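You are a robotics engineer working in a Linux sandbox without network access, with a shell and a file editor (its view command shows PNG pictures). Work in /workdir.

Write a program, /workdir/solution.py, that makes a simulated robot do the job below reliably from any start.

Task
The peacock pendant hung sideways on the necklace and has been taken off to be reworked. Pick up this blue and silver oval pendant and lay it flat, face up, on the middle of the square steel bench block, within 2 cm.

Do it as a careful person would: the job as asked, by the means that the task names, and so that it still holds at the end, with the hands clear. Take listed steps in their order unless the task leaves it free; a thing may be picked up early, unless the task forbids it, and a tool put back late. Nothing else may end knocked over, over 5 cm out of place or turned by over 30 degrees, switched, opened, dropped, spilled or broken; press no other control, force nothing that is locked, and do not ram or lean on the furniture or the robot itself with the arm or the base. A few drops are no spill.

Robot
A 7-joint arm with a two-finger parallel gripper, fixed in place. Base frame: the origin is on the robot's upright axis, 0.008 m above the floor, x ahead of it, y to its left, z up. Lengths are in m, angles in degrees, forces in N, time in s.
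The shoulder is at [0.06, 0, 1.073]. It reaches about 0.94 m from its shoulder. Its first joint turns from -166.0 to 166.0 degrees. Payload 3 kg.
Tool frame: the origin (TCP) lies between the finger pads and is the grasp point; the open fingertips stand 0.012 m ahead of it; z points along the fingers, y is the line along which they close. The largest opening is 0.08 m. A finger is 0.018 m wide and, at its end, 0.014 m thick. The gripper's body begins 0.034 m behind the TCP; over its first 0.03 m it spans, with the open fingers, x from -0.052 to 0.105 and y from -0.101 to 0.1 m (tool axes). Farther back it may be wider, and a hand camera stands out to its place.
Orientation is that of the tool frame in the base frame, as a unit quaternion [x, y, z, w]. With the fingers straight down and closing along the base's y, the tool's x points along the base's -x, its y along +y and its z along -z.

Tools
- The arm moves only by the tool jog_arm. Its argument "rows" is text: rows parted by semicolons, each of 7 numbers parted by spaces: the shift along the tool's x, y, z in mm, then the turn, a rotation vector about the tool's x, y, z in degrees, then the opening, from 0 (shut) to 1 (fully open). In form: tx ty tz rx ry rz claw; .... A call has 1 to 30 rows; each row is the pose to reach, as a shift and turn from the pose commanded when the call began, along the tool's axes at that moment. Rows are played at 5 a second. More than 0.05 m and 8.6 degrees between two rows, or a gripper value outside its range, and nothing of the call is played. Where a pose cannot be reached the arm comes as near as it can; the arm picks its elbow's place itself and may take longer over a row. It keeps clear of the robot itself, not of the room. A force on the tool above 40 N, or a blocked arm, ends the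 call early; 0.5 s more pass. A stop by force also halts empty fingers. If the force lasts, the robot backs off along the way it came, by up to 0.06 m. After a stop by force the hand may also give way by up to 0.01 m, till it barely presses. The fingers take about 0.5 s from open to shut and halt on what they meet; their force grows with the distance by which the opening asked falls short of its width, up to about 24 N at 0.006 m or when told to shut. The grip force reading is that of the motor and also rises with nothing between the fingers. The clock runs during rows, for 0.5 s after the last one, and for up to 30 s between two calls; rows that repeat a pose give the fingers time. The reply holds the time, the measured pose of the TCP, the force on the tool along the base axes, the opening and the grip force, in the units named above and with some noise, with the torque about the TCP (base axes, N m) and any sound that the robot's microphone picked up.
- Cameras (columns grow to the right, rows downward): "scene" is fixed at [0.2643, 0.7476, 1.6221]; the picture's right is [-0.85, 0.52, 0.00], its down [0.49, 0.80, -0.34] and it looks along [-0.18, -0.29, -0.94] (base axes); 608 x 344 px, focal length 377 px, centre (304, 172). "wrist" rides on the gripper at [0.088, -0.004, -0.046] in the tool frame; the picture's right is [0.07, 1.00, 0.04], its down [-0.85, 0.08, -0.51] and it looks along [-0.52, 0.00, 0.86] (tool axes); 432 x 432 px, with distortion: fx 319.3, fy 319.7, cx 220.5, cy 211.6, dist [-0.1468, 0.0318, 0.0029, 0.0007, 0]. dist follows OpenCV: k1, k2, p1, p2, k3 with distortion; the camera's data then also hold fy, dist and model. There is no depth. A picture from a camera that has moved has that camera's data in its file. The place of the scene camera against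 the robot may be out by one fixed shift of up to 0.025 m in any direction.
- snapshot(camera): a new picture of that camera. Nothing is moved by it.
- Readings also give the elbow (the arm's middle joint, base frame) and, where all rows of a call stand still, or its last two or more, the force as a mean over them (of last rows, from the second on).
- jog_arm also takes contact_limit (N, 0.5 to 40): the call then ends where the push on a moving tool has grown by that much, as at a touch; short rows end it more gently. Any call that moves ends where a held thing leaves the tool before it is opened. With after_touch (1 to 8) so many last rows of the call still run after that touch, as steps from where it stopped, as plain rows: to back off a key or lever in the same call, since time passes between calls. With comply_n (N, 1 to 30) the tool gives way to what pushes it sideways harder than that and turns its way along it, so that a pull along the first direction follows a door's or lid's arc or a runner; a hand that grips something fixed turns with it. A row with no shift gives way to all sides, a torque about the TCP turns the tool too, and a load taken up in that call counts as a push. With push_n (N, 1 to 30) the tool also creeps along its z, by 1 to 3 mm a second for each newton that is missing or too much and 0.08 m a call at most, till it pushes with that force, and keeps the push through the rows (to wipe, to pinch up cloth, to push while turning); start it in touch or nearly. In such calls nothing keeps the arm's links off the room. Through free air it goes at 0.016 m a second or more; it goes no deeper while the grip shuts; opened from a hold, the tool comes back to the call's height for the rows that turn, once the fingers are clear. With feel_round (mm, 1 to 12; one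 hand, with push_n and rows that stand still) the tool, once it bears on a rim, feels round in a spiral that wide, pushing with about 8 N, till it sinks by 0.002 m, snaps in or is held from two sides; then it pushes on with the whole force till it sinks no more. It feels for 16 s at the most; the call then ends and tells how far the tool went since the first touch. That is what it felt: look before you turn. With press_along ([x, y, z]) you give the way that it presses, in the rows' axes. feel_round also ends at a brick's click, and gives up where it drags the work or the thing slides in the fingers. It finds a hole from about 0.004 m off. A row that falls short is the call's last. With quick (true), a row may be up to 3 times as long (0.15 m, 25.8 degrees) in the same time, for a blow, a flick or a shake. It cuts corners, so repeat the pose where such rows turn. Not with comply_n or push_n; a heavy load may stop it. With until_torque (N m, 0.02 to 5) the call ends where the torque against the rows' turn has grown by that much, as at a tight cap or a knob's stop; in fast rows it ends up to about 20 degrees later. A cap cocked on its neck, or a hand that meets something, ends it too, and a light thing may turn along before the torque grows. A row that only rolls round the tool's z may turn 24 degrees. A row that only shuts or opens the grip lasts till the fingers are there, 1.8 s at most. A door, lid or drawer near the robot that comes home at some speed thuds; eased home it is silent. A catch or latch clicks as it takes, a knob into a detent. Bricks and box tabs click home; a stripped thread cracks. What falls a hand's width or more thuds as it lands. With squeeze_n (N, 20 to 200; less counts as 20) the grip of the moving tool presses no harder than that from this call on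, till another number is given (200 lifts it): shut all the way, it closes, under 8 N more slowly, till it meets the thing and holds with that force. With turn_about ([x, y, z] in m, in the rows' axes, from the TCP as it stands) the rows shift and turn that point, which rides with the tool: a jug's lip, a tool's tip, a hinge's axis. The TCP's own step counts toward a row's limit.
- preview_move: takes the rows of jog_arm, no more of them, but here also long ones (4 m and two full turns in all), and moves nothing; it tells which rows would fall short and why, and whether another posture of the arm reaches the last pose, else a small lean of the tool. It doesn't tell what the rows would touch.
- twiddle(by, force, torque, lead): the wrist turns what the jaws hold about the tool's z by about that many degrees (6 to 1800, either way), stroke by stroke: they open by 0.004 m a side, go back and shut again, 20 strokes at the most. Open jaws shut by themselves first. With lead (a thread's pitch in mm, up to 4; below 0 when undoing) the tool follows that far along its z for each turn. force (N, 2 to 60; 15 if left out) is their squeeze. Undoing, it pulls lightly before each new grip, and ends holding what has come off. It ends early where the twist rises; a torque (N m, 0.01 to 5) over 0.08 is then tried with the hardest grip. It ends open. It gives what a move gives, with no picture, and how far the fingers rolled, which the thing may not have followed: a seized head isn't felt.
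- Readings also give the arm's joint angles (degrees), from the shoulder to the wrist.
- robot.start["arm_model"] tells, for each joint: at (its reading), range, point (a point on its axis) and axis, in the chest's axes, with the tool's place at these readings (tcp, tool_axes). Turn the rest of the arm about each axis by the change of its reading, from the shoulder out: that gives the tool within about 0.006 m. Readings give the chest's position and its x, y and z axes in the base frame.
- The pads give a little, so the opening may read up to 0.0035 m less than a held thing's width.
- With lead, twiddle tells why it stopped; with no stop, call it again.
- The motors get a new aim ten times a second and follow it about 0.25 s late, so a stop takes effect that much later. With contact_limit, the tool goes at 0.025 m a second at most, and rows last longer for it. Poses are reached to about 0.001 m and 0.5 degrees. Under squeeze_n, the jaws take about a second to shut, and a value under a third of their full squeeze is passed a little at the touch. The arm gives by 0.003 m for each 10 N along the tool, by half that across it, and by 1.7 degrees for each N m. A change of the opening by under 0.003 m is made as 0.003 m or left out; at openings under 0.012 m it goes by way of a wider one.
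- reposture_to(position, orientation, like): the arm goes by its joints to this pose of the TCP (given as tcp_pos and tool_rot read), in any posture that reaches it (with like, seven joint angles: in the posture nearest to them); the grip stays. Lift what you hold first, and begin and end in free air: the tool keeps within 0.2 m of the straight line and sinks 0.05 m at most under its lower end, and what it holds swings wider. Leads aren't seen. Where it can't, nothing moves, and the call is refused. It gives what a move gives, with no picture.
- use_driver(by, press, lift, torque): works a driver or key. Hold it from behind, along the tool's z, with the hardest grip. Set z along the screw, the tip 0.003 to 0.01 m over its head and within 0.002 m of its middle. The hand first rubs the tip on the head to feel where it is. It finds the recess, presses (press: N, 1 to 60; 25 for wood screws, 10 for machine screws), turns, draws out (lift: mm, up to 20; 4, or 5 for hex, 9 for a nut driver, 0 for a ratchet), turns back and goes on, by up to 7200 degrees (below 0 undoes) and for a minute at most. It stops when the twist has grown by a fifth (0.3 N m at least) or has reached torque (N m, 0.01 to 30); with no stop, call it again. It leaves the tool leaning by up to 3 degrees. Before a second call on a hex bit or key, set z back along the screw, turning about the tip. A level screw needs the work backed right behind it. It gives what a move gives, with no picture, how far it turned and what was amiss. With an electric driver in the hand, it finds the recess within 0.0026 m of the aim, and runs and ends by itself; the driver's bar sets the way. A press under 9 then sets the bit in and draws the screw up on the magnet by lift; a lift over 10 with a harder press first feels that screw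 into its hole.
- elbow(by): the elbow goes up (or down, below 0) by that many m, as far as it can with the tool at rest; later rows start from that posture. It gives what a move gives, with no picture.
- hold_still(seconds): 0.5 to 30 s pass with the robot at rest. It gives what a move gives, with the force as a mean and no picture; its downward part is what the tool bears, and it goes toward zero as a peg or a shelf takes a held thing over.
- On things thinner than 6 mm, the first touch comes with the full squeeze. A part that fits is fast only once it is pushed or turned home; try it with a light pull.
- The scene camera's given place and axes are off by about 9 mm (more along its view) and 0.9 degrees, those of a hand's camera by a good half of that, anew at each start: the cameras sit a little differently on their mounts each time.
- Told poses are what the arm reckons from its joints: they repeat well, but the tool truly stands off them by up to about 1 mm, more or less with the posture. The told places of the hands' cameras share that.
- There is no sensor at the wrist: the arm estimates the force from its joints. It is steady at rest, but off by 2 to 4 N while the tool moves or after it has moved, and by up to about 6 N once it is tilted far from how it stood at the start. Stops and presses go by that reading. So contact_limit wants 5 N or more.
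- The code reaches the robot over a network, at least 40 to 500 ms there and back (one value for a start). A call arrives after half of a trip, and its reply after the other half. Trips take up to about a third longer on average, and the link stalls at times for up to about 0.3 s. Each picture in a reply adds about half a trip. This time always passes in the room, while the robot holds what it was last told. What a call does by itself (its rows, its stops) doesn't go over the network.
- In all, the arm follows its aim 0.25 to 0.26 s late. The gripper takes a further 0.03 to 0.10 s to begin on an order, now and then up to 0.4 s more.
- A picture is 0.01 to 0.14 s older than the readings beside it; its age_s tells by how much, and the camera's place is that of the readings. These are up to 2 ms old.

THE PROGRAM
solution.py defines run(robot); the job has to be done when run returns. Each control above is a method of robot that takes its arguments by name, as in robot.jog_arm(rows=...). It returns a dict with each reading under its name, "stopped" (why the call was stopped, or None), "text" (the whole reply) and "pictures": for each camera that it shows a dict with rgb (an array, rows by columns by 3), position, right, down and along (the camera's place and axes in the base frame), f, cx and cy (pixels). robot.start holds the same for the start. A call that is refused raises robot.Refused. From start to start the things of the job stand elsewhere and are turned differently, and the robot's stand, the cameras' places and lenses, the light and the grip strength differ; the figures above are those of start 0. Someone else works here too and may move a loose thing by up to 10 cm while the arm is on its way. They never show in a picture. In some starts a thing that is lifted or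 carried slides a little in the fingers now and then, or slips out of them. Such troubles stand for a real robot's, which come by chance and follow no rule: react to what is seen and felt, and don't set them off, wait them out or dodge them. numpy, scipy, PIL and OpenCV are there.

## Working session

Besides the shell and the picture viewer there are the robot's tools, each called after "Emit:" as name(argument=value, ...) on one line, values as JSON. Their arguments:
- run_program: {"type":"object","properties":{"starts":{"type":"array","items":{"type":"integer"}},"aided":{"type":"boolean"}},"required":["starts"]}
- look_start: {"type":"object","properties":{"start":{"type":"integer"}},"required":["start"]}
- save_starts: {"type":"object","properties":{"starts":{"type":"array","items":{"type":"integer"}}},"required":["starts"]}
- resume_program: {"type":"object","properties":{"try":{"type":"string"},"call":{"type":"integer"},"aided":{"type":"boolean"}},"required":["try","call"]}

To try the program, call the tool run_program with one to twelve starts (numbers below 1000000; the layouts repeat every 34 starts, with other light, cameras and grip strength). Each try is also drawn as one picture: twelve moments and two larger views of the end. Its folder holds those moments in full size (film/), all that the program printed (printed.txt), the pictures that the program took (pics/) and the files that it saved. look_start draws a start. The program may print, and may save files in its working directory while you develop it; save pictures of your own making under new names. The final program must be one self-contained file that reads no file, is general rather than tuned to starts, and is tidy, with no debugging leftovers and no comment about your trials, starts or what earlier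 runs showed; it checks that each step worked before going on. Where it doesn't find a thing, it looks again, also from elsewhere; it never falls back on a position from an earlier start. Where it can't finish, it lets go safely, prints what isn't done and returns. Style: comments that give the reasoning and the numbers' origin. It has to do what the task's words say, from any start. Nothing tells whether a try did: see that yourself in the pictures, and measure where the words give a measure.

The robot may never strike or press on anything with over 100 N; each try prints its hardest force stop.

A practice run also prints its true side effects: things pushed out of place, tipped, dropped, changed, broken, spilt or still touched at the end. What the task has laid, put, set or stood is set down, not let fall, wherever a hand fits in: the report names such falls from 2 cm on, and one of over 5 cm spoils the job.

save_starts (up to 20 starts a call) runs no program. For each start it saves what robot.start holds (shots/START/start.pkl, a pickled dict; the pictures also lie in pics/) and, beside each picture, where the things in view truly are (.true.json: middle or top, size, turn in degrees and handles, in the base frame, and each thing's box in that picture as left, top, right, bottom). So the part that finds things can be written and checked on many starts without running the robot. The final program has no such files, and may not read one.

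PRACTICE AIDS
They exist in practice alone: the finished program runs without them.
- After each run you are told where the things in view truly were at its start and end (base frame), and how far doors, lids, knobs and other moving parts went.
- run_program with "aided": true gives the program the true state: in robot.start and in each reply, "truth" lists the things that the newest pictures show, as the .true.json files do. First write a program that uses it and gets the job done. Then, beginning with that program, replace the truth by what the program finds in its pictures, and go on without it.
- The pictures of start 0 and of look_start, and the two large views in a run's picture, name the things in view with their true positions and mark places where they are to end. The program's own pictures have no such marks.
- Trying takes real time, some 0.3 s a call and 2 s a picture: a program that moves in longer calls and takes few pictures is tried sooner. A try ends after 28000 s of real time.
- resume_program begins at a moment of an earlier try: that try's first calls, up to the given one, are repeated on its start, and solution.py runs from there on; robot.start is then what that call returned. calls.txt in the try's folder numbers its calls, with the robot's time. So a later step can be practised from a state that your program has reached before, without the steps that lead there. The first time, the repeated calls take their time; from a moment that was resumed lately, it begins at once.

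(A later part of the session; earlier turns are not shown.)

```bash
cd /workdir && cat dev/main.py
```

```text
"""Lays the peacock pendant flat and face up on the middle of the steel bench block.

The scene camera only suggests where to look. The hand camera is first calibrated on the grain
of the bench, which also gives the bench's height, and then measures the block and the pendant.
The pendant is pinched by its rim where the fingers have room, carried low and set down by
touch. Each step is checked, and the job is taken up again from whatever is then seen.
"""
from dataclasses import dataclass
from itertools import combinations, product

import cv2
import numpy as np
from scipy.ndimage import map_coordinates, maximum_filter
from scipy.optimize import least_squares, minimize
from scipy.spatial.transform import Rotation

MM = 0.001

# The things' own sizes. They may differ by some percent, which the fits allow for.
STONE_AXES = (16.5 * MM, 11 * MM)  # half length and half width of the oval blue stone
RIM_HEIGHT = 4 * MM                # its widest line above what it lies on
PENDANT_LENGTH = 38 * MM           # with the silver loop and wire at its ends
PENDANT_HEIGHT = 11 * MM           # with the silver peacock on its face
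BLOCK_SIDE = 64 * MM
BLOCK_HEIGHT = 19 * MM

# The robot, from its description.
SHOULDER = np.array([0.06, 0.0])
REACH = 0.80                       # from the shoulder's axis, with the fingers straight down
FULL_OPENING = 80 * MM
TIP = 12 * MM                      # fingertips ahead of the TCP
FINGER_WIDTH = 18 * MM
FINGER_THICKNESS = 14 * MM
TOUCH = 6.0                        # N; just over the 2 to 4 N error of the force reading

# A work bench's usual height. It only aims the first pictures, which measure the true one.
USUAL_BENCH = 0.75

# Heights of the TCP over the surface that is worked on.
SEARCH_HEIGHT = 0.20               # the picture then covers the 10 cm that a thing may be moved
LOOK_HEIGHT = 0.09                 # about 2 px a mm, with the thing in the picture's middle
READY_HEIGHT = 0.045               # the fingertips still clear the tools, 3 cm at the tallest
CARRY_LIFT = 0.035                 # clears the block and the tools, and keeps any fall short


class GiveUp(Exception):
    """The job can't be finished; the text says what is missing."""


def unit(degrees):
    """Level unit vector(s) at the given heading(s)."""
    a = np.radians(degrees)
    return np.stack([np.cos(a), np.sin(a)], -1)


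def wrap(degrees, about=0.0, period=360.0):
    return about + (degrees - about + period / 2) % period - period / 2


def distance(a, b):
    return float(np.linalg.norm(np.subtract(a, b)))


def azimuth(xy):
    return float(np.degrees(np.arctan2(xy[1] - SHOULDER[1], xy[0] - SHOULDER[0])))


def pulled_in(xy, radius):
    """The place itself, or the one on the way to it that lies `radius` from the shoulder."""
    return SHOULDER + unit(azimuth(xy)) * min(radius, distance(xy, SHOULDER))


def blur(image, sigma):
    return cv2.GaussianBlur(image, (0, 0), sigma)


# ---------------------------------------------------------------- pictures

class View:
    """A picture with its camera. `mount` is the camera's true shift and turn from its told
    pose, in its own axes; `hidden` holds sets of points whose hulls cover the fingers."""

    def __init__(self, picture, mount=np.zeros(6), hidden=()):
        self.picture, self.hidden = picture, hidden
        told = np.array([picture["right"], picture["down"], picture["along"]], float).T
        self.origin = np.asarray(picture["position"]) + told @ mount[:3]
        self.axes = told @ Rotation.from_rotvec(mount[3:]).as_matrix()
        self.focal = np.array([picture["f"], picture.get("fy", picture["f"])], float)
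        self.centre = np.array([picture["cx"], picture["cy"]], float)
        self.dist = np.asarray(picture.get("dist", np.zeros(5)), float)

    def remounted(self, mount):
        return View(self.picture, mount, self.hidden)

    def project(self, points):
        c = (points - self.origin) @ self.axes
        # The clip keeps points far outside the picture from folding back into it.
        n = np.clip(c[..., :2] / np.maximum(c[..., 2:], 1e-6), -1.5, 1.5)
        x, y = n[..., 0], n[..., 1]
        k1, k2, p1, p2, k3 = self.dist
        r2 = x * x + y * y
        radial = 1 + r2 * (k1 + r2 * (k2 + r2 * k3))
        bent = np.stack([x * radial + 2 * p1 * x * y + p2 * (r2 + 2 * x * x),
                         y * radial + 2 * p2 * x * y + p1 * (r2 + 2 * y * y)], -1)
        return self.centre + self.focal * bent

    def on_plane(self, pixels, z):
        """Where the rays through these pixels meet the level plane at height z."""
        matrix = np.array([[self.focal[0], 0, self.centre[0]],
                           [0, self.focal[1], self.centre[1]], [0, 0, 1]])
        n = cv2.undistortPointsIter(np.asarray(pixels, float).reshape(-1, 1, 2), matrix, self.dist,
                                    None, None, (cv2.TERM_CRITERIA_COUNT, 20, 0))[:, 0]
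        rays = np.c_[n, np.ones(len(n))] @ self.axes.T
        return (self.origin + rays * (z - self.origin[2]) / rays[:, 2:])[:, :2]

    def aim(self, z):
        """The place at height z that lies in the picture's middle."""
        return self.on_plane(self.centre, z)[0]

    def carried_to(self, xy, z, new_z):
        """The place at height new_z that lies in line with the given one."""
        return self.origin[:2] + (xy - self.origin[:2]) * (self.origin[2] - new_z) / (self.origin[2] - z)

    def clear_pixels(self):
        clear = np.ones(self.picture["rgb"].shape[:2], np.uint8)
        for points in self.hidden:
            cv2.fillConvexPoly(clear, cv2.convexHull(self.project(points).astype(np.int32)), 0)
        return clear


class TopView:
    """A square of the level plane at height z as if seen from straight above, so that things
    have their true size and shape. Columns run along x and rows along y. Colours are
    logarithms: light, shade and colour cast then only add to them and drop out of differences."""

    def __init__(self, view, centre, half, step, z):
        self.step = step
        n = round(half / step)
        self.corner = np.asarray(centre, float) - n * step
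        ticks = np.arange(2 * n + 1) * step
        self.xy = self.corner + np.stack(np.meshgrid(ticks, ticks), -1)
        pixels = np.float32(view.project(np.dstack([self.xy, np.full(self.xy.shape[:2], z)])))
        # The slight blur and the 4 added grey levels keep the noise of dark pixels down.
        colour = np.log(blur(np.float32(view.picture["rgb"]), 0.6) + 4)
        self.colour = cv2.remap(colour, pixels, None, cv2.INTER_LINEAR, borderMode=cv2.BORDER_REPLICATE)
        self.seen = cv2.remap(view.clear_pixels(), pixels, None, cv2.INTER_NEAREST) > 0

    def sample(self, image, xy):
        cells = (np.asarray(xy) - self.corner) / self.step
        return map_coordinates(image, [cells[..., 1], cells[..., 0]], order=1, output=float)

    def shifted(self, image, offset):
        """The image's values at `offset` (in m) from each cell."""
        move = np.float32([[1, 0, -offset[0] / self.step], [0, 1, -offset[1] / self.step]])
        return cv2.warpAffine(np.float32(image), move, image.shape[::-1])

    def against_ground(self):
        """The colours less those of the ground about them: their median over 7 cm, in which
        the pendant or a tool's handle is the lesser part. OpenCV's wide median needs bytes,
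        and 45 steps for each unit of the logarithm just fit into one."""
        shrink = self.step * 21 / 0.07
        small = cv2.resize(self.colour, None, fx=shrink, fy=shrink, interpolation=cv2.INTER_AREA)
        ground = np.float32(cv2.medianBlur(np.uint8(small * 45 + 0.5), 21)) / 45
        return self.colour - cv2.resize(blur(ground, 1), self.seen.shape[::-1])

    def peaks(self, scores, headings, apart, count):
        """The best few (score, place, heading), from one map of scores for each heading."""
        best = np.max(scores, 0) * self.seen
        cells = np.argwhere((best == maximum_filter(best, round(apart / self.step))) & (best > 0))
        found = [(best[r, c], self.xy[r, c], headings[np.argmax([s[r, c] for s in scores])])
                 for r, c in cells]
        return sorted(found, key=lambda f: -f[0])[:count]


def slopes(image):
    """Slopes along x and y, per cell, less the broad part that soft shadows give."""
    sharp = blur(image, 0.7) - blur(image, 4)
    return cv2.Sobel(sharp, -1, 1, 0) / 8, cv2.Sobel(sharp, -1, 0, 1) / 8


# ---------------------------------------------------------------- the hand camera's calibration

def bench_grain(view, centre, z):
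    """The bench's fine speckle in cells of 1 mm, and the cells where nothing else shows."""
    top = TopView(view, centre, 0.13, MM, z)
    grey = top.colour.mean(2)
    grain = blur(grey, 0.8) - blur(grey, 3)
    spread = 1.5 * np.median(np.abs(grain[top.seen])) + 1e-6  # its standard deviation
    # Things stand off the plane and shadows move with the hand: their strong edges are left out.
    strong = cv2.blur(np.float32(np.abs(grain) > 4 * spread), (5, 5)) > 0.4
    bare = cv2.erode(np.uint8(top.seen & ~strong), np.ones((7, 7))) > 0
    return top, np.float32(np.clip(grain / spread, -3, 3) * bare), bare


def match_grain(first, second, search):
    """Places of 4 cm patches of speckle in one top view, and up to `search` cells off in another."""
    (top, grain, bare), (_, other, other_bare) = first, second
    other = np.pad(other, search)
    half, pairs = 20, []
    for r, c in product(range(0, len(grain) - 2 * half, half), repeat=2):
        patch = np.s_[r:r + 2 * half + 1, c:c + 2 * half + 1]
        if min(bare[patch].mean(), other_bare[patch].mean()) < 0.7:
            continue
        size = 2 * (half + search) + 1
        match = cv2.matchTemplate(other[r:r + size, c:c + size], grain[patch], cv2.TM_CCORR_NORMED)
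        _, best, _, (x, y) = cv2.minMaxLoc(match)
        # Unrelated speckle of this size correlates by about 0.25 at the most.
        if best > 0.3 and 0 < min(x, y) and max(x, y) < 2 * search:
            fine = [(a - b) / (2 * min(a - 2 * m + b, -1e-6))
                    for a, m, b in (match[y, x - 1:x + 2], match[y - 1:y + 2, x])]
            place = top.xy[r + half, c + half]
            pairs.append([place, place + (np.array([x, y]) - search + fine) * top.step])
    return np.reshape(pairs, (-1, 2, 2))


def calibrate(views, centre, z):
    """The camera's mount and the bench's height with which all views agree, or None."""
    fit = np.r_[np.zeros(6), z]
    for search in (30, 5):  # first over the whole error of the told poses, then what is left
        mounted = [view.remounted(fit[:6]) for view in views]
        grains = [bench_grain(view, centre, fit[6]) for view in mounted]
        matches = []
        for i, j in combinations(range(len(views)), 2):
            places = np.insert(match_grain(grains[i], grains[j], search), 2, fit[6], axis=2)
            if len(places) >= 8:
                matches.append((i, j, mounted[i].project(places[:, 0]), mounted[j].project(places[:, 1])))
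        if len({k for match in matches for k in match[:2]}) < len(views):
            return None

        def gaps(p):
            moved = [view.remounted(p[:6]) for view in views]
            return np.concatenate([moved[i].on_plane(a, p[6]) - moved[j].on_plane(b, p[6])
                                   for i, j, a, b in matches]).ravel() / MM

        # The mount is told to about 5 mm and 0.5 degrees; that holds what the views leave open.
        for loss in ("soft_l1", "cauchy"):
            fit = least_squares(lambda p: np.r_[gaps(p), p[:3] / (5 * MM), p[3:6] / np.radians(0.5)],
                                fit, loss=loss, x_scale=MM).x
        if abs(fit[6] - z) > 0.12:
            return None
    # The arm's own poses are good to 1 mm, so true matches agree better than that.
    return (fit[:6], fit[6]) if np.median(np.abs(gaps(fit))) < 0.7 else None


# ---------------------------------------------------------------- the block

@dataclass
class Block:
    xy: np.ndarray
    heading: float
    top: float

    def covers(self, xy, margin=0.0):
        along_sides = (np.asarray(xy) - self.xy) @ unit([self.heading, self.heading + 90]).T
        return np.abs(along_sides).max(-1) < BLOCK_SIDE / 2 + margin


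def straight_edges(gx, gy, normal):
    """How surely, 0 to 1, an edge with this normal passes each cell. Steel mirrors the room and
    may be lighter or darker than the bench, so any step counts, from some 2 % a cell."""
    across = np.linalg.norm(gx * normal[0] + gy * normal[1], axis=2)
    along = np.linalg.norm(gy * normal[0] - gx * normal[1], axis=2)
    return np.tanh(np.maximum(across - along, 0) / 0.02)


def side_points(normal, count):
    """Points along one side of the block's top, from its middle, short of the corners."""
    along = np.linspace(-0.42, 0.42, count)[:, None] * [-normal[1], normal[0]]
    return BLOCK_SIDE * (normal / 2 + along)


def find_blocks(view, centre, half, step, bench):
    """The best (score, Block): four straight edges round a mostly plain square of its size."""
    top = TopView(view, centre, half, step, bench + BLOCK_HEIGHT)
    gx, gy = slopes(top.colour)
    seen = cv2.erode(np.uint8(top.seen), np.ones((5, 5)))
    busy = np.tanh(np.linalg.norm(np.dstack([gx, gy]), axis=2) / 0.04)
    # The lower third of the values counts, so that the pendant may lie on it; the bead box's
    # compartments are square too, but full of detail.
    inner = [top.shifted(blur(busy, 2), p) for p in 0.35 * BLOCK_SIDE * unit(np.arange(0, 360, 30))]
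    busy = np.mean(np.sort(inner, 0)[:8], 0)
    headings, scores = np.arange(0, 90, 4), []
    for heading in headings:
        sides = []
        for normal in unit([heading, heading + 90]):
            edges = straight_edges(gx, gy, normal) * seen
            sides += [np.mean([top.shifted(edges, p) for p in side_points(n, 9)], 0)
                      for n in (normal, -normal)]
        scores.append((np.mean(sides, 0) + np.min(sides, 0)) / 2 - busy)
    return [(score, Block(xy, heading, bench + BLOCK_HEIGHT))
            for score, xy, heading in top.peaks(scores, headings, BLOCK_SIDE, 3)]


def block_support(view, block):
    """How well, 0 to 1, the sides that the hand leaves in view lie where they were (to 3 mm)."""
    top = TopView(view, block.xy, BLOCK_SIDE, MM, block.top)
    gx, gy = slopes(top.colour)
    seen = cv2.erode(np.float32(top.seen), np.ones((9, 9)))
    support = []
    for normal in unit(block.heading + np.arange(4) * 90):
        points = block.xy + side_points(normal, 30)
        points = points[top.sample(seen, points) > 0.99]
        if len(points) >= 10:
            edges = straight_edges(gx, gy, normal)
            support.append(max(top.sample(edges, points + normal * d * MM).mean() for d in range(-3, 4)))
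    return min(support, default=0.0)


# ---------------------------------------------------------------- the pendant

@dataclass
class Pendant:
< truncated lines 314-508 >
...as stopped. The rows are
        reckoned from the measured pose, as a stop or the end of its reach resets the arm's aim."""
        start, goal = self.position, np.array([*xy, z])
        first = np.array([self.heading, np.degrees(np.arcsin(self.rotation.apply([1, 0, 0])[2]))])
        last = np.array([first[0] if heading is None else free_heading(heading, xy), lean])
        # Rows may turn 8.6 degrees; 20 of them at 7.5 keep a call under half a turn.
        count = int(np.ceil(max(distance(start, goal) / step, distance(first, last) / 7.5, 1)))
        for parts in np.array_split(np.arange(1, count + 1) / count, np.ceil(count / 20)):
            here, back = self.position, self.rotation.inv()
            if parts[0] > 1 / count:
                start_gap = distance(here, start + (goal - start) * (parts[0] - 1 / count))
                if start_gap > 8 * MM:
                    return False
            rows = [(back.apply(start + (goal - start) * part - here),
                     (back * hand_rotation(*(first + (last - first) * part))).as_rotvec(degrees=True),
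                     self.opening) for part in parts]
            if not self.play(rows + rows[-1:], **options):  # the repeated row lets it come to rest
                return False
        return True

    def rise(self, height, step=0.02):
        """Straight back along the fingers."""
        count = int(np.ceil(height / step))
        return self.play([((0, 0, -height * (k + 1) / count), (0, 0, 0), self.opening) for k in range(count)])

    def touch_down(self, xy, z):
        """Sinks towards z until it touches. True if it did. Rows of 2.5 mm keep the touch light."""
        return not self.move(xy, z, step=2.5 * MM, contact_limit=TOUCH)

    def set_opening(self, opening):
        """By 6 mm a row, so that the fingers meet and leave the pendant slowly."""
        steps = np.linspace(self.width, opening, int(abs(opening - self.width) / (6 * MM)) + 2)[1:]
        self.opening = opening
        return self.play([((0, 0, 0), (0, 0, 0), np.clip(w, 0, FULL_OPENING)) for w in (*steps, opening)])

    def look(self):
        """A picture by the hand camera, with the fingers and what they hold marked as hidden."""
        picture = self.robot.snapshot(camera="wrist")["pictures"]["wrist"]
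        inner = self.width / 2
        # With 3 mm to spare. The fingers spread outwards on their way to the gripper's body.
        x, outer = FINGER_WIDTH / 2 + 3 * MM, inner + FINGER_THICKNESS + 3 * MM
        finger = [*product((-x, x), (inner - 3 * MM, outer), (TIP + 3 * MM, -TIP)),
                  *product((-x, x), (outer, outer + 0.03), (-0.034,))]
        hidden = [np.array(finger) * [1, side, 1] for side in (-1, 1)]
        if self.opening == 0:
            x = PENDANT_LENGTH / 2 + 3 * MM
            hidden.append(np.array(list(product((-x, x), (-inner, inner), (0, TIP + 3 * MM)))))
        return View(picture, self.mount, [self.position + self.rotation.apply(h) for h in hidden])


# ---------------------------------------------------------------- the job

class Job:
    def __init__(self, robot):
        self.robot = robot
        self.arm = Arm(robot)
        self.scene = View(robot.start["pictures"]["scene"])
        self.bench = USUAL_BENCH
        self.block = None
        self.failed_grasps = []  # (the pendant's place, the hand's heading)

    def look_from(self, xy, z, heading=None, lean=0.0):
        """Rises first where it has to, so that it never travels among the things."""
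        arm = self.arm
        safe = min(z, self.bench + LOOK_HEIGHT)
        if arm.position[2] < safe - 5 * MM:
            arm.rise(safe - arm.position[2])
        arm.move(xy, z, azimuth(xy) if heading is None else heading, lean)
        return arm.look()

    # ---- finding things

    def scene_hints(self, thing):
        """Places within reach where the scene picture may show the thing, best first."""
        centre = self.scene.aim(self.bench)
        if thing == "block":
            places = [block.xy for _, block in find_blocks(self.scene, centre, 0.55, 2 * MM, self.bench)]
        else:
            places = [xy for _, xy, _ in guess_pendant(self.scene, centre, 0.55, self.bench, 12)]
        # The scene camera's places are out by up to 5 cm; the robot's stand fills the first 30.
        return [xy for xy in places if 0.3 < distance(xy, SHOULDER) < REACH + 0.05][:4]

    def places_to_look(self, thing, last_seen):
        """Where it was last seen, what the scene camera suggests, and then all the bench nearby."""
        if last_seen is not None:
            yield last_seen
        else:
            yield from self.scene_hints(thing)
        centre = self.scene.aim(self.bench)
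        # A new scene picture, with the arm drawn back and to the side so that it hides little.
        aside = SHOULDER + 0.42 * unit(azimuth(centre) + 45)
        self.look_from(aside, self.bench + SEARCH_HEIGHT)
        self.scene = View(self.robot.snapshot(camera="scene")["pictures"]["scene"])
        yield from self.scene_hints(thing)
        for radius, turns in ((0.48, range(40, -41, -20)), (0.68, range(-30, 31, 15))):
            for turn in turns:
                yield SHOULDER + radius * unit(azimuth(centre) + turn)

    def survey(self, xy):
        """A wide picture about a place. The camera looks outwards, so the hand stays short of it."""
        return self.look_from(pulled_in(xy, min(distance(xy, SHOULDER) - 0.02, REACH - 0.08)),
                              self.bench + SEARCH_HEIGHT)

    def calibrate_camera(self):
        """Five pictures of one patch of bench. A step aside gives its height roughly, a step down
        and a turn give the camera's level errors, and a lean its error in height."""
        arm = self.arm
        for hint in [*self.scene_hints("block")[:1], self.scene.aim(self.bench), *self.scene_hints("pendant")]:
            spot = pulled_in(hint, 0.58)  # where the leaning hand is still well within reach
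            out = azimuth(spot)
            views = [self.look_from(spot + side * 0.025 * unit(out + 90), self.bench + 0.23, out)
                     for side in (-1, 1)]
            rough = calibrate(views, spot, self.bench)
            if rough is None:
                continue
            z = rough[1] + 0.11
            views += [self.look_from(spot, z, out), self.look_from(spot, z, out + 110),
                      self.look_from(spot + 0.07 * unit(out + 110), z + 0.01, out + 110, lean=25)]
            arm.move(spot, z + 0.03)
            exact = calibrate(views, spot, rough[1])
            if exact is not None:
                arm.mount, self.bench = exact
                return
        raise GiveUp("the bench top could not be measured, so the pendant was left where it is")

    def block_in(self, view):
        found = find_blocks(view, view.aim(self.bench), 0.18, MM, self.bench)
        # The block's four edges score 0.4 and more; the edges of other things stay under 0.2.
        return found[0][1] if found and found[0][0] > 0.27 else None

    def locate_block(self, last_seen=None):
        for xy in self.places_to_look("block", last_seen):
            self.block = self.block_in(self.survey(xy))
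            if self.block:
                return
        raise GiveUp("the bench block was not found, so the pendant is not on it")

    def pendant_in(self, view, half=0.12):
        return find_pendant(view, view.aim(self.bench), half, self.bench, self.block)

    def locate_pendant(self, last_seen):
        for xy in self.places_to_look("pendant", last_seen):
            pendant = self.pendant_in(self.survey(xy), 0.2)
            if pendant:
                return pendant
        raise GiveUp("the pendant was not found, so it is not known to be on the block")

    # ---- handling

    def hand_heading(self, axis, xy):
        """The fingers close alike either way round: takes the way nearer to the hand's heading,
        of those that leave the last joint 40 degrees from its ends."""
        middle = azimuth(xy) + 45
        return wrap(axis, np.clip(self.arm.heading, middle - 35, middle + 35), period=180)

    def holding(self):
        # Less than this is no grip across the rim, even with the pads' 3.5 mm of give.
        return self.arm.width > 2 * STONE_AXES[1] - 5 * MM

    def line_up(self, pendant):
        """Brings the open fingers just over the pendant. Someone may move it meanwhile, so it
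        has to lie the same in two pictures in a row. Gives it and the grasp, or None if lost."""
        arm = self.arm
        for _ in range(6):
            view = self.look_from(pulled_in(pendant.xy, REACH - 0.02), pendant.ground + LOOK_HEIGHT,
                                  self.hand_heading(pendant.heading, pendant.xy))
            before, pendant = pendant, self.pendant_in(view)
            if pendant is None:
                return None
            if distance(before.xy, pendant.xy) > 0.02:
                continue
            if not pendant.face_up:
                raise GiveUp("the pendant lies face down and was not turned over")
            failed = [heading - pendant.heading for xy, heading in self.failed_grasps
                      if distance(xy, pendant.xy) < 0.01]
            grasp = plan_grasp(view, pendant, self.block, failed)
            arm.opening = grasp.span + 2 * grasp.room
            heading = self.hand_heading(pendant.heading + grasp.turn, pendant.xy)
            if abs(heading - arm.heading) > 20:
                arm.move(arm.position[:2], arm.position[2], heading)
            arm.move(grasp.place(pendant), pendant.ground + READY_HEIGHT, heading, step=0.02)
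            again = self.pendant_in(arm.look())
            # The two views' fits differ by up to 3 mm and 10 degrees for a pendant at rest.
            if (again and distance(again.xy, pendant.xy) < 4 * MM
                    and abs(wrap(again.heading - pendant.heading, period=180)) < 15):
                return pendant, grasp
            pendant = again or pendant
        return None

    def pick_up(self, pendant, grasp):
        """Gives the TCP's height over the held pendant's underside, or None if it isn't held."""
        arm = self.arm
        xy, down = grasp.place(pendant), pendant.ground + TIP
        # The rim is only 4 mm up and a higher grip rolls the stone over, so the fingertips feel
        # for the ground. A touch over 3 mm early is on something else.
        arm.touch_down(xy, down - 6 * MM)
        if arm.position[2] < down + 3 * MM and distance(arm.position[:2], xy) < 3 * MM:
            touched = arm.position[2]
            arm.rise(1.2 * MM)  # so that the fingers neither drag here nor reach the block later
            arm.set_opening(0.0)
            if self.holding() and arm.width < grasp.span + 3 * MM:
                return TIP + arm.position[2] - touched
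            arm.set_opening(grasp.span + 2 * grasp.room)
        self.failed_grasps.append((pendant.xy, arm.heading))
        return None

    def carry_to_block(self):
        """Brings the pendant over the block's middle. False if it was lost on the way."""
        arm = self.arm
        z = self.bench + TIP + CARRY_LIFT
        arm.rise(z - arm.position[2], step=0.01)
        for _ in range(3):
            if not self.holding():
                return False
            middle = azimuth(self.block.xy) + 45
            arm.move(self.block.xy, z, np.clip(arm.heading, middle - 125, middle + 125), step=0.025)
            if not self.holding():
                return False
            if distance(arm.position[:2], self.block.xy) < 0.01 and block_support(arm.look(), self.block) > 0.4:
                return True
            # The block may have been moved. From a little higher it shows whole.
            self.block = self.block_in(self.look_from(arm.position[:2], z + 0.03, arm.heading)) or self.block
        return self.holding()

    def set_down(self, hold):
        """Lowers the pendant until the block bears it, and lets go. False if no block is felt."""
        arm = self.arm
        xy, z = self.block.xy, self.block.top + hold
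        touched = arm.touch_down(xy, z - 5 * MM)
        if touched and self.holding() and arm.position[2] > z + 3 * MM:
            # Either the pendant has slid lower in the fingers, or the force reading erred.
            touched = arm.touch_down(xy, z - 5 * MM)
        if not touched:
            return False
        self.let_go()
        return True

    def let_go(self):
        # The press is eased first: fingers that open against the block drag it along.
        self.arm.rise(1 * MM)
        self.arm.set_opening(min(max(self.arm.width, 2 * STONE_AXES[1]) + 12 * MM, FULL_OPENING))

    def inspect(self):
        """The pendant as it lies now, with the block measured anew from the same picture."""
        self.arm.opening = max(self.arm.opening, 2 * STONE_AXES[1] + 12 * MM)
        view = self.look_from(pulled_in(self.arm.position[:2], REACH - 0.02),
                              self.block.top + LOOK_HEIGHT + 0.03, self.arm.heading)
        block = self.block_in(view)
        if block:
            self.block = block
        elif block_support(view, self.block) < 0.4:
            self.locate_block(self.block.xy)
        return self.pendant_in(view)

    def in_place(self, pendant):
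        # Half of the 2 cm that are allowed; the rest is left for the error of measuring.
        return (pendant.ground == self.block.top and pendant.face_up
                and distance(pendant.xy, self.block.xy) < 0.01)

    def do(self):
        self.calibrate_camera()
        self.locate_block()
        pendant = last_seen = None
        for _ in range(8):
            pendant = pendant or self.locate_pendant(last_seen)
            if self.in_place(pendant):
                return
            lined_up = self.line_up(pendant)
            hold = lined_up and self.pick_up(*lined_up)
            if hold and self.carry_to_block() and not self.set_down(hold):
                raise GiveUp("no block was felt under the pendant, so it is not on it")
            last_seen = self.arm.position[:2]
            pendant = self.inspect() if hold else None
        if not (pendant and self.in_place(pendant)):
            raise GiveUp("the pendant could not be brought to the block's middle")

    def withdraw(self):
        """Puts down whatever is still held and leaves the hand well clear."""
        arm = self.arm
        if arm.opening == 0 and self.holding():
            arm.touch_down(arm.position[:2], self.bench + TIP - 5 * MM)
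            self.let_go()
        z = self.bench + SEARCH_HEIGHT
        if arm.position[2] < z - 0.1:
            arm.rise(z - 0.1 - arm.position[2])
        arm.move(pulled_in(arm.position[:2], 0.6), max(z, arm.position[2]))


def run(robot):
    job = Job(robot)
    try:
        job.do()
        print("Done: the pendant lies face up on the middle of the bench block.")
    except (GiveUp, robot.Refused) as reason:
        print(f"Not done: {reason}.")
    job.withdraw()
```

```bash
cd /workdir && cat dev/trace.py; ls runs; for s in 0 1 22 4; do echo == $s; cat runs/006_start$s/log.txt | cut -c1-220; done
```

```text
# ---- development tracing (not part of the final program)
import pickle as _pk, time as _time
_LOG=open('log.txt','w'); _VIEWS=[]
np.set_printoptions(precision=4,suppress=True,linewidth=200)
def _s(x):
    if isinstance(x,View): return 'V%d'%getattr(x,'n',-1)
    if isinstance(x,(float,np.floating)): return '%.4g'%x
    if isinstance(x,(tuple,list)): return '('+','.join(_s(y) for y in x[:6])+')'
    if hasattr(x,'__dataclass_fields__'): return type(x).__name__+_s(list(x.__dict__.values()))
    if isinstance(x,(Job,Arm)): return ''
    return str(x)
def _wrap(owner,name):
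    f=owner[name] if isinstance(owner,dict) else getattr(owner,name)
    def g(*a,**k):
        r=f(*a,**k); extra=''
        if name=='look': r.n=len(_VIEWS); _VIEWS.append(dict(picture=r.picture,hidden=r.hidden,mount=a[0].mount,state=a[0].state))
        if name=='play':
            s=a[0].state; a=(len(a[1]),); extra='t%.1f %s h%.0f w%.4f F%s %s %s'%(s['time'],s['tcp_pos'],_ARM[0].heading,s['gripper_width'],s['ft_force'],(s['stopped'] or '')[:60],'REACH' if 'out of reach' in s['text'] else '')
        print(name,_s(a) if name in('play','pendant_in','block_in','block_support') else '','->',_s(r),extra,file=_LOG,flush=True); return r
    if isinstance(owner,dict): owner[name]=g
    else: setattr(owner,name,g)
for _n in ('calibrate','plan_grasp','block_support'): _wrap(globals(),_n)
for _n in ('play','look'): _wrap(Arm,_n)
for _n in ('scene_hints','block_in','pendant_in','pick_up','carry_to_block','set_down','in_place'): _wrap(Job,_n)
_ARM=[]; _JOB=[]; _ji=Job.__init__
def _init(self,robot): _ji(self,robot); _ARM.append(self.arm); _JOB.append(self)
Job.__init__=_init
_run=run
def run(robot):
    try: _run(robot)
    finally: _pk.dump(dict(views=_VIEWS,bench=_JOB[0].bench,mount=_ARM[0].mount,block=_JOB[0].block and _JOB[0].block.__dict__),open('views.pkl','wb'))
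003_start0
004_start1
004_start2
004_start5
004_start9
005_start11
005_start14
005_start20
005_start21
005_start22
005_start25
005_start3
005_start7
006_start0
006_start1
006_start22
006_start4
== 0
scene_hints  -> ([0.3572 0.6826],[-0.3468  0.4746]) 
scene_hints  -> ([0.2957 0.4451],[-0.2998  0.3566],[-0.3178  0.4511],[0.6302 0.4481]) 
play (12) -> True t6.2 [0.3144, 0.5216, 0.9803] h66 w0.0801 F[0.1, -1.1, 1.5]  
look  -> V0 
play (3) -> True t8.1 [0.2681, 0.5424, 0.9805] h67 w0.0801 F[0.0, -2.8, -0.1]  
look  -> V1 
calibrate  -> ([-0.0001 -0.     -0.      0.0011  0.0033  0.0053],0.744) 
play (5) -> True t10.4 [0.2919, 0.5308, 0.8537] h66 w0.0801 F[-0.6, 0.0, 0.8]  
look  -> V2 
play (16) -> True t14.7 [0.2922, 0.5311, 0.8541] h176 w0.0801 F[-0.3, -0.2, 1.5]  
look  -> V3 
play (5) -> True t17.0 [0.2211, 0.5373, 0.8636] h177 w0.0801 F[-1.2, -1.8, 1.9]  
look  -> V4 
play (5) -> True t19.1 [0.292, 0.531, 0.8841] h177 w0.0801 F[-0.6, -0.4, -0.1]  
calibrate  -> ([-0.0042 -0.004  -0.0077  0.0002  0.0064  0.0046],0.7518) 
scene_hints  -> ([0.3575 0.6812],[-0.3465  0.4732]) 
play (16) -> True t25.6 [0.3483, 0.6605, 0.9515] h66 w0.0801 F[-0.8, -3.1, -0.5]  
look  -> V5 
block_in (,V5) -> Block([0.3603 0.6687],44,0.7708) 
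scene_hints  -> ([0.2945 0.4457],[-0.2995  0.3572],[-0.316   0.4517],[0.629  0.4487]) 
play (8) -> True t29.8 [0.2862, 0.4267, 0.9509] h63 w0.0801 F[-0.9, -1.1, -0.4]  
look  -> V6 
pendant_in (,V6,0.2) -> Pendant([0.299  0.4376],0.7518,44.79,0.6892,0.3908) 
in_place  -> False 
play (4) -> True t32.1 [0.299, 0.438, 0.8426] h45 w0.0801 F[-1.9, -2.1, 2.0]  
look  -> V7 
pendant_in (,V7) -> Pendant([0.2988 0.4374],0.7518,44.77,0.6887,0.3019) 
plan_grasp  -> Grasp(0,0,0.007) 
play (4) -> True t34.4 [0.2991, 0.438, 0.7967] h45 w0.0364 F[-3.5, -2.1, 2.7]  
look  -> V8 
pendant_in (,V8) -> Pendant([0.3479 0.3565],0.7518,23.28,0.3676,0.8478) 
play (3) -> True t36.4 [0.2991, 0.4371, 0.8417] h45 w0.0364 F[-1.8, -2.2, -1.3]  
play (4) -> True t37.9 [0.3471, 0.3568, 0.8413] h23 w0.0364 F[-1.0, -2.0, 3.1]  
look  -> V9 
pendant_in (,V9) -> Pendant([0.3494 0.3537],0.7518,45.77,0.6023,0.3409) 
plan_grasp  -> Grasp(0,0,0.007) 
play (4) -> True t40.2 [0.3479, 0.3564, 0.8411] h46 w0.0364 F[-2.5, -1.2, -0.5]  
play (4) -> True t41.9 [0.3491, 0.3547, 0.7969] h46 w0.0364 F[-1.3, -1.7, 2.7]  
look  -> V10 
pendant_in (,V10) -> Pendant([0.3491 0.3528],0.7518,44.03,0.5962,0.2441) 
play (17) -> False t46.4 [0.35, 0.3539, 0.7638] h46 w0.0364 F[-1.4, -4.6, 4.1] stopped in row 16: the force on the tool changed by as much  
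play (1) -> True t47.4 [0.35, 0.3541, 0.7649] h46 w0.0364 F[-0.4, -3.2, 1.2]  
play (8) -> True t50.0 [0.35, 0.3542, 0.7649] h46 w0.0206 F[-0.4, -3.2, 1.3]  
pick_up  -> 0.0131 
play (4) -> True t51.7 [0.3497, 0.3533, 0.7988] h46 w0.0206 F[0.5, -1.3, -2.1]  
play (14) -> True t55.3 [0.3606, 0.6686, 0.7996] h46 w0.0206 F[-3.2, -1.5, 0.1]  
look  -> V11 
block_support (V11,Block([0.3603 0.6687],44,0.7708)) -> 0.9221 
carry_to_block  -> True 
play (10) -> False t58.1 [0.3611, 0.669, 0.7858] h46 w0.0206 F[0.7, -2.5, 0.9] stopped in row 8: the force on the tool changed by as much a 
play (1) -> True t59.1 [0.3611, 0.6688, 0.7867] h46 w0.0206 F[-0.4, -2.5, -1.4]  
play (4) -> True t61.1 [0.3611, 0.6688, 0.7867] h46 w0.0336 F[-0.4, -2.5, -1.3]  
set_down  -> True 
play (3) -> True t62.5 [0.3613, 0.6686, 0.842] h46 w0.0336 F[-1.1, -2.1, -0.4]  
play (3) -> True t63.9 [0.3608, 0.6688, 0.891] h46 w0.0336 F[1.6, -1.7, 2.2]  
look  -> V12 
block_in (,V12) -> Block([0.3613 0.6718],40,0.7708) 
pendant_in (,V12) -> Pendant([0.3598 0.6685],0.7708,46.69,0.6822,0.3025) 
in_place  -> True 
play (5) -> True t67.1 [0.3056, 0.547, 0.9514] h46 w0.0336 F[-0.8, -0.5, 0.4]  
== 1
scene_hints  -> ([0.4392 0.6774]) 
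scene_hints  -> ([0.4662 0.4009],[0.6042 0.3424],[0.6132 0.3889],[0.6297 0.3379]) 
play (10) -> True t5.4 [0.3658, 0.4936, 0.9795] h61 w0.0800 F[-1.5, 0.4, -1.0]  
look  -> V0 
play (3) -> True t6.6 [0.3207, 0.519, 0.9805] h61 w0.0800 F[-1.3, -1.3, -0.9]  
look  -> V1 
calibrate  -> ([-0.     -0.     -0.     -0.0038  0.001  -0.0004],0.7644) 
play (4) -> True t8.2 [0.344, 0.506, 0.8739] h61 w0.0800 F[-1.0, 1.0, -0.5]  
look  -> V2 
play (16) -> True t12.0 [0.3425, 0.5059, 0.8742] h171 w0.0800 F[-0.1, -0.4, -1.0]  
look  -> V3 
play (5) -> True t13.6 [0.2741, 0.5177, 0.8853] h171 w0.0800 F[-0.8, 0.9, -1.3]  
look  -> V4 
play (5) -> True t15.3 [0.3433, 0.5054, 0.9036] h171 w0.0800 F[-0.9, -0.4, 0.1]  
calibrate  -> ([-0.0015 -0.0011 -0.0024 -0.0032  0.0031  0.0009],0.7659) 
scene_hints  -> ([0.4391 0.6714],[0.3631 0.7214]) 
play (16) -> True t21.5 [0.4136, 0.6276, 0.966] h61 w0.0800 F[0.8, 0.0, -1.1]  
look  -> V5 
block_in (,V5) -> Block([0.4331 0.6533],32,0.7849) 
scene_hints  -> ([0.4671 0.4009],[0.6036 0.3439],[0.6126 0.3889],[0.2136 0.3304]) 
play (8) -> True t25.3 [0.4532, 0.3868, 0.9651] h45 w0.0800 F[-0.2, -0.5, -0.8]  
look  -> V6 
pendant_in (,V6,0.2) -> Pendant([0.4635 0.3746],0.7659,168.8,0.6134,0.3728) 
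in_place  -> False 
play (9) -> True t28.1 [0.4638, 0.3747, 0.8557] h-11 w0.0800 F[-0.4, 0.5, -0.2]  
look  -> V7 
pendant_in (,V7) -> Pendant([0.4634 0.3747],0.7659,-8.227,0.5824,0.3894) 
plan_grasp  -> Grasp(0,0,0.007) 
play (4) -> True t29.7 [0.4642, 0.3742, 0.8114] h-8 w0.0360 F[0.8, -0.4, -0.4]  
look  -> V8 
pendant_in (,V8) -> Pendant([0.4641 0.3747],0.7659,175.3,0.5352,0.3838) 
play (17) -> False t33.7 [0.4629, 0.3743, 0.7783] h-8 w0.0360 F[-0.7, -0.5, 0.8] stopped in row 16: the force on the tool changed by as much  
play (1) -> True t34.4 [0.463, 0.3745, 0.7792] h-8 w0.0360 F[-0.4, -0.2, -0.6]  
play (7) -> True t36.8 [0.463, 0.3744, 0.7792] h-8 w0.0205 F[-0.5, -0.1, -0.6]  
pick_up  -> 0.0129 
play (4) -> True t38.1 [0.4631, 0.3743, 0.8127] h-8 w0.0205 F[-1.1, -0.5, -3.2]  
play (13) -> True t41.3 [0.4319, 0.6534, 0.8131] h-8 w0.0205 F[0.6, -0.9, -1.2]  
look  -> V9 
block_support (V9,Block([0.4331 0.6533],32,0.7849)) -> 0.9305 
carry_to_block  -> True 
play (10) -> False t43.9 [0.4335, 0.6541, 0.7984] h-8 w0.0205 F[-0.5, -1.1, -0.6] stopped in row 10: the force on the tool changed by as much  
play (1) -> True t44.6 [0.4334, 0.654, 0.7993] h-8 w0.0205 F[-3.0, -0.6, -1.3]  
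play (4) -> True t46.4 [0.4333, 0.654, 0.7994] h-8 w0.0344 F[-3.1, -0.7, -1.1]  
set_down  -> True 
play (3) -> True t47.5 [0.4333, 0.6542, 0.8554] h-8 w0.0344 F[-2.8, -1.9, -0.8]  
play (3) -> True t48.7 [0.4335, 0.6533, 0.9048] h-8 w0.0344 F[0.0, 0.1, -0.7]  
look  -> V10 
block_in (,V10) -> Block([0.4322 0.6546],36,0.7849) 
pendant_in (,V10) -> Pendant([0.4342 0.654 ],0.7849,-8.749,0.5525,0.359) 
in_place  -> True 
play (6) -> True t51.5 [0.3572, 0.5211, 0.9658] h-8 w0.0344 F[-1.8, -1.7, -2.5]  
== 22
scene_hints  -> ([0.3767 0.7369],[-0.1913  0.4549],[-0.0893  0.3609]) 
scene_hints  -> ([-0.0573  0.6409],[0.0927 0.5779],[-0.0573  0.6769],[0.0357 0.5629]) 
play (10) -> True t5.3 [0.312, 0.523, 0.9798] h67 w0.0800 F[-0.1, 1.3, -0.2]  
look  -> V0 
play (3) -> True t6.7 [0.2664, 0.5435, 0.9803] h67 w0.0800 F[1.0, 1.0, -1.0]  
look  -> V1 
calibrate  -> ([-0.0001  0.0001 -0.0002 -0.0028 -0.0028  0.0099],0.7563) 
play (4) -> True t8.5 [0.2892, 0.5328, 0.8668] h67 w0.0800 F[-0.1, 2.1, 0.3]  
look  -> V2 
play (16) -> True t12.5 [0.2886, 0.5331, 0.8658] h177 w0.0800 F[0.0, 0.1, 0.0]  
look  -> V3 
play (5) -> True t14.4 [0.2188, 0.5362, 0.8765] h177 w0.0800 F[-0.5, 2.9, -0.8]  
look  -> V4 
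play (5) -> True t16.2 [0.2895, 0.5332, 0.8961] h177 w0.0800 F[0.8, 0.4, 0.7]  
calibrate  -> ([-0.0057  0.0002 -0.0063 -0.0018 -0.0021  0.0084],0.7612) 
scene_hints  -> ([0.3777 0.7343],[-0.1843  0.4563],[-0.0883  0.3583]) 
play (16) -> True t22.6 [0.3462, 0.661, 0.9612] h66 w0.0800 F[0.6, -0.3, -0.4]  
look  -> V5 
block_in (,V5) -> Block([0.3636 0.7152],56,0.7802) 
scene_hints  -> ([-0.0513  0.6388],[-0.0513  0.6748],[0.0957 0.5788],[0.0402 0.5623]) 
play (11) -> True t27.3 [-0.0478, 0.6193, 0.9603] h100 w0.0800 F[-0.1, -0.2, -2.2]  
look  -> V6 
pendant_in (,V6,0.2) -> Pendant([0.0814 0.5647],0.7612,57.99,0.4538,0.4225) 
in_place  -> False 
play (7) -> True t29.8 [0.0815, 0.5646, 0.8512] h58 w0.0800 F[0.5, -0.6, -0.4]  
look  -> V7 
pendant_in (,V7) -> Pendant([0.0814 0.5638],0.7612,51.41,0.6455,0.5035) 
plan_grasp  -> Grasp(0,-0.002,0.007) 
play (4) -> True t31.7 [0.0807, 0.5626, 0.8061] h51 w0.0361 F[0.8, -1.0, -0.4]  
look  -> V8 
pendant_in (,V8) -> Pendant([0.0819 0.564 ],0.7612,50.46,0.6147,0.4845) 
play (17) -> False t35.9 [0.08, 0.5628, 0.7738] h51 w0.0361 F[0.6, 1.4, 1.5] stopped in row 16: the force on the tool changed by as much  
play (1) -> True t36.7 [0.08, 0.5619, 0.775] h51 w0.0361 F[0.0, 1.2, -0.5]  
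play (8) -> True t43.8 [0.08, 0.562, 0.7749] h51 w0.0207 F[0.1, 1.1, -0.4]  
pick_up  -> 0.0131 
play (4) -> True t45.2 [0.0801, 0.5623, 0.8082] h51 w0.0207 F[1.6, 0.0, -0.8]  
play (14) -> True t48.7 [0.3642, 0.7153, 0.8075] h51 w0.0207 F[0.2, -1.7, 0.5]  
look  -> V9 
block_support (V9,Block([0.3636 0.7152],56,0.7802)) -> 0.9875 
carry_to_block  -> True 
play (9) -> False t51.4 [0.3638, 0.7158, 0.7938] h51 w0.0207 F[-0.6, -0.5, 0.6] stopped in row 9: the force on the tool changed by as much a 
play (1) -> True t52.2 [0.3635, 0.7159, 0.7949] h51 w0.0207 F[-0.8, 1.0, 0.2]  
play (4) -> True t53.9 [0.3636, 0.716, 0.7948] h51 w0.0336 F[-0.7, 1.0, 0.2]  
set_down  -> True 
play (3) -> True t55.1 [0.3635, 0.7154, 0.8511] h51 w0.0336 F[0.3, 0.3, 0.0]  
play (3) -> True t56.3 [0.3635, 0.7164, 0.9001] h51 w0.0336 F[0.1, 0.1, 0.2]  
look  -> V10 
block_in (,V10) -> Block([0.363  0.7154],56,0.7802) 
pendant_in (,V10) -> Pendant([0.3655 0.718 ],0.7802,49.66,0.6401,0.4913) 
in_place  -> True 
play (6) -> True t59.4 [0.2934, 0.5524, 0.9608] h51 w0.0336 F[-0.1, 0.4, -0.7]  
== 4
scene_hints  -> ([0.4079 0.7043]) 
scene_hints  -> ([0.2204 0.5073],[0.1394 0.4683],[0.7034 0.4578],[0.3164 0.2958]) 
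play (12) -> True t5.9 [0.3398, 0.5088, 0.98] h64 w0.0800 F[-1.0, 2.3, 1.7]  
look  -> V0 
play (3) -> True t7.1 [0.2935, 0.5309, 0.9799] h64 w0.0800 F[-0.7, 0.6, 1.0]  
look  -> V1 
calibrate  -> ([ 0.0002 -0.0001  0.      0.0041 -0.0065  0.0046],0.7785) 
play (4) -> True t8.7 [0.3166, 0.5197, 0.8882] h63 w0.0800 F[-0.2, 1.0, 4.0]  
look  -> V2 
play (16) -> True t12.5 [0.3168, 0.5201, 0.8886] h174 w0.0800 F[-1.7, 2.0, 2.4]  
look  -> V3 
play (5) -> True t14.2 [0.2475, 0.5286, 0.8992] h174 w0.0800 F[-0.7, 1.6, 1.6]  
look  -> V4 
play (5) -> True t15.8 [0.3168, 0.5198, 0.9182] h174 w0.0800 F[0.1, 2.9, 2.4]  
calibrate  -> ([-0.0009 -0.0075  0.0151  0.0037 -0.0051  0.0047],0.7633) 
scene_hints  -> ([0.4071 0.707 ],[0.0211 0.761 ]) 
play (16) -> True t22.0 [0.3773, 0.646, 0.9632] h64 w0.0800 F[0.4, 1.0, 2.1]  
look  -> V5 
block_in (,V5) -> Block([0.3919 0.723 ],56,0.7823) 
scene_hints  -> ([0.2221 0.512 ],[0.1426 0.473 ],[0.3166 0.302 ],[0.7081 0.5135]) 
play (7) -> True t25.7 [0.2172, 0.4918, 0.9631] h72 w0.0800 F[-1.1, 1.8, 2.7]  
look  -> V6 
pendant_in (,V6,0.2) -> Pendant([0.2041 0.5283],0.7633,85.7,0.6643,0.289) 
in_place  -> False 
play (4) -> True t27.7 [0.2032, 0.5286, 0.8537] h86 w0.0800 F[-1.0, -0.2, 2.2]  
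look  -> V7 
pendant_in (,V7) -> Pendant([0.2037 0.5273],0.7633,85.34,0.6186,0.2086) 
plan_grasp  -> Grasp(-20,0,0.007) 
play (4) -> True t29.4 [0.2034, 0.5286, 0.8535] h65 w0.0382 F[-0.2, -0.6, 2.6]  
play (4) -> True t30.7 [0.2037, 0.5278, 0.8078] h65 w0.0382 F[-0.6, 2.1, 2.0]  
look  -> V8 
pendant_in (,V8) -> Pendant([0.204  0.5282],0.7633,82.95,0.5217,0.2412) 
play (17) -> False t34.8 [0.2042, 0.5271, 0.7752] h66 w0.0380 F[-0.9, 0.6, 3.1] stopped in row 16: the force on the tool changed by as much  
play (1) -> True t35.6 [0.2042, 0.5272, 0.7763] h65 w0.0382 F[-1.7, 0.6, 1.5]  
play (8) -> True t38.0 [0.2042, 0.5272, 0.7763] h65 w0.0212 F[-1.4, 0.6, 1.6]  
pick_up  -> 0.0131 
play (4) -> True t39.3 [0.2038, 0.527, 0.8101] h66 w0.0212 F[-1.1, 1.7, 0.3]  
play (12) -> True t42.4 [0.3927, 0.723, 0.8108] h65 w0.0212 F[-0.6, 0.0, 2.1]  
look  -> V9 
block_support (V9,Block([0.3919 0.723 ],56,0.7823)) -> 0.8868 
carry_to_block  -> True 
play (10) -> False t45.0 [0.3917, 0.7234, 0.7951] h66 w0.0212 F[-3.1, 1.1, 2.6] stopped in row 10: the force on the tool changed by as much  
play (1) -> True t45.8 [0.3918, 0.7233, 0.796] h65 w0.0212 F[-3.2, 1.3, 1.6]  
play (4) -> True t47.5 [0.3918, 0.7234, 0.7961] h65 w0.0342 F[-2.9, 1.4, 1.9]  
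set_down  -> True 
play (3) -> True t48.7 [0.3923, 0.7232, 0.8532] h65 w0.0342 F[-0.3, 0.5, 1.7]  
play (3) -> True t49.8 [0.3848, 0.709, 0.9027] h65 w0.0342 F[-0.9, 1.0, 2.7]  
look  -> V10 
block_in (,V10) -> Block([0.3909 0.7224],60,0.7823) 
pendant_in (,V10) -> Pendant([0.3911 0.7237],0.7823,84.46,0.6447,0.2931) 
in_place  -> True 
play (6) -> True t52.6 [0.3101, 0.545, 0.9629] h65 w0.0342 F[-1.5, 1.6, 0.9]  
```

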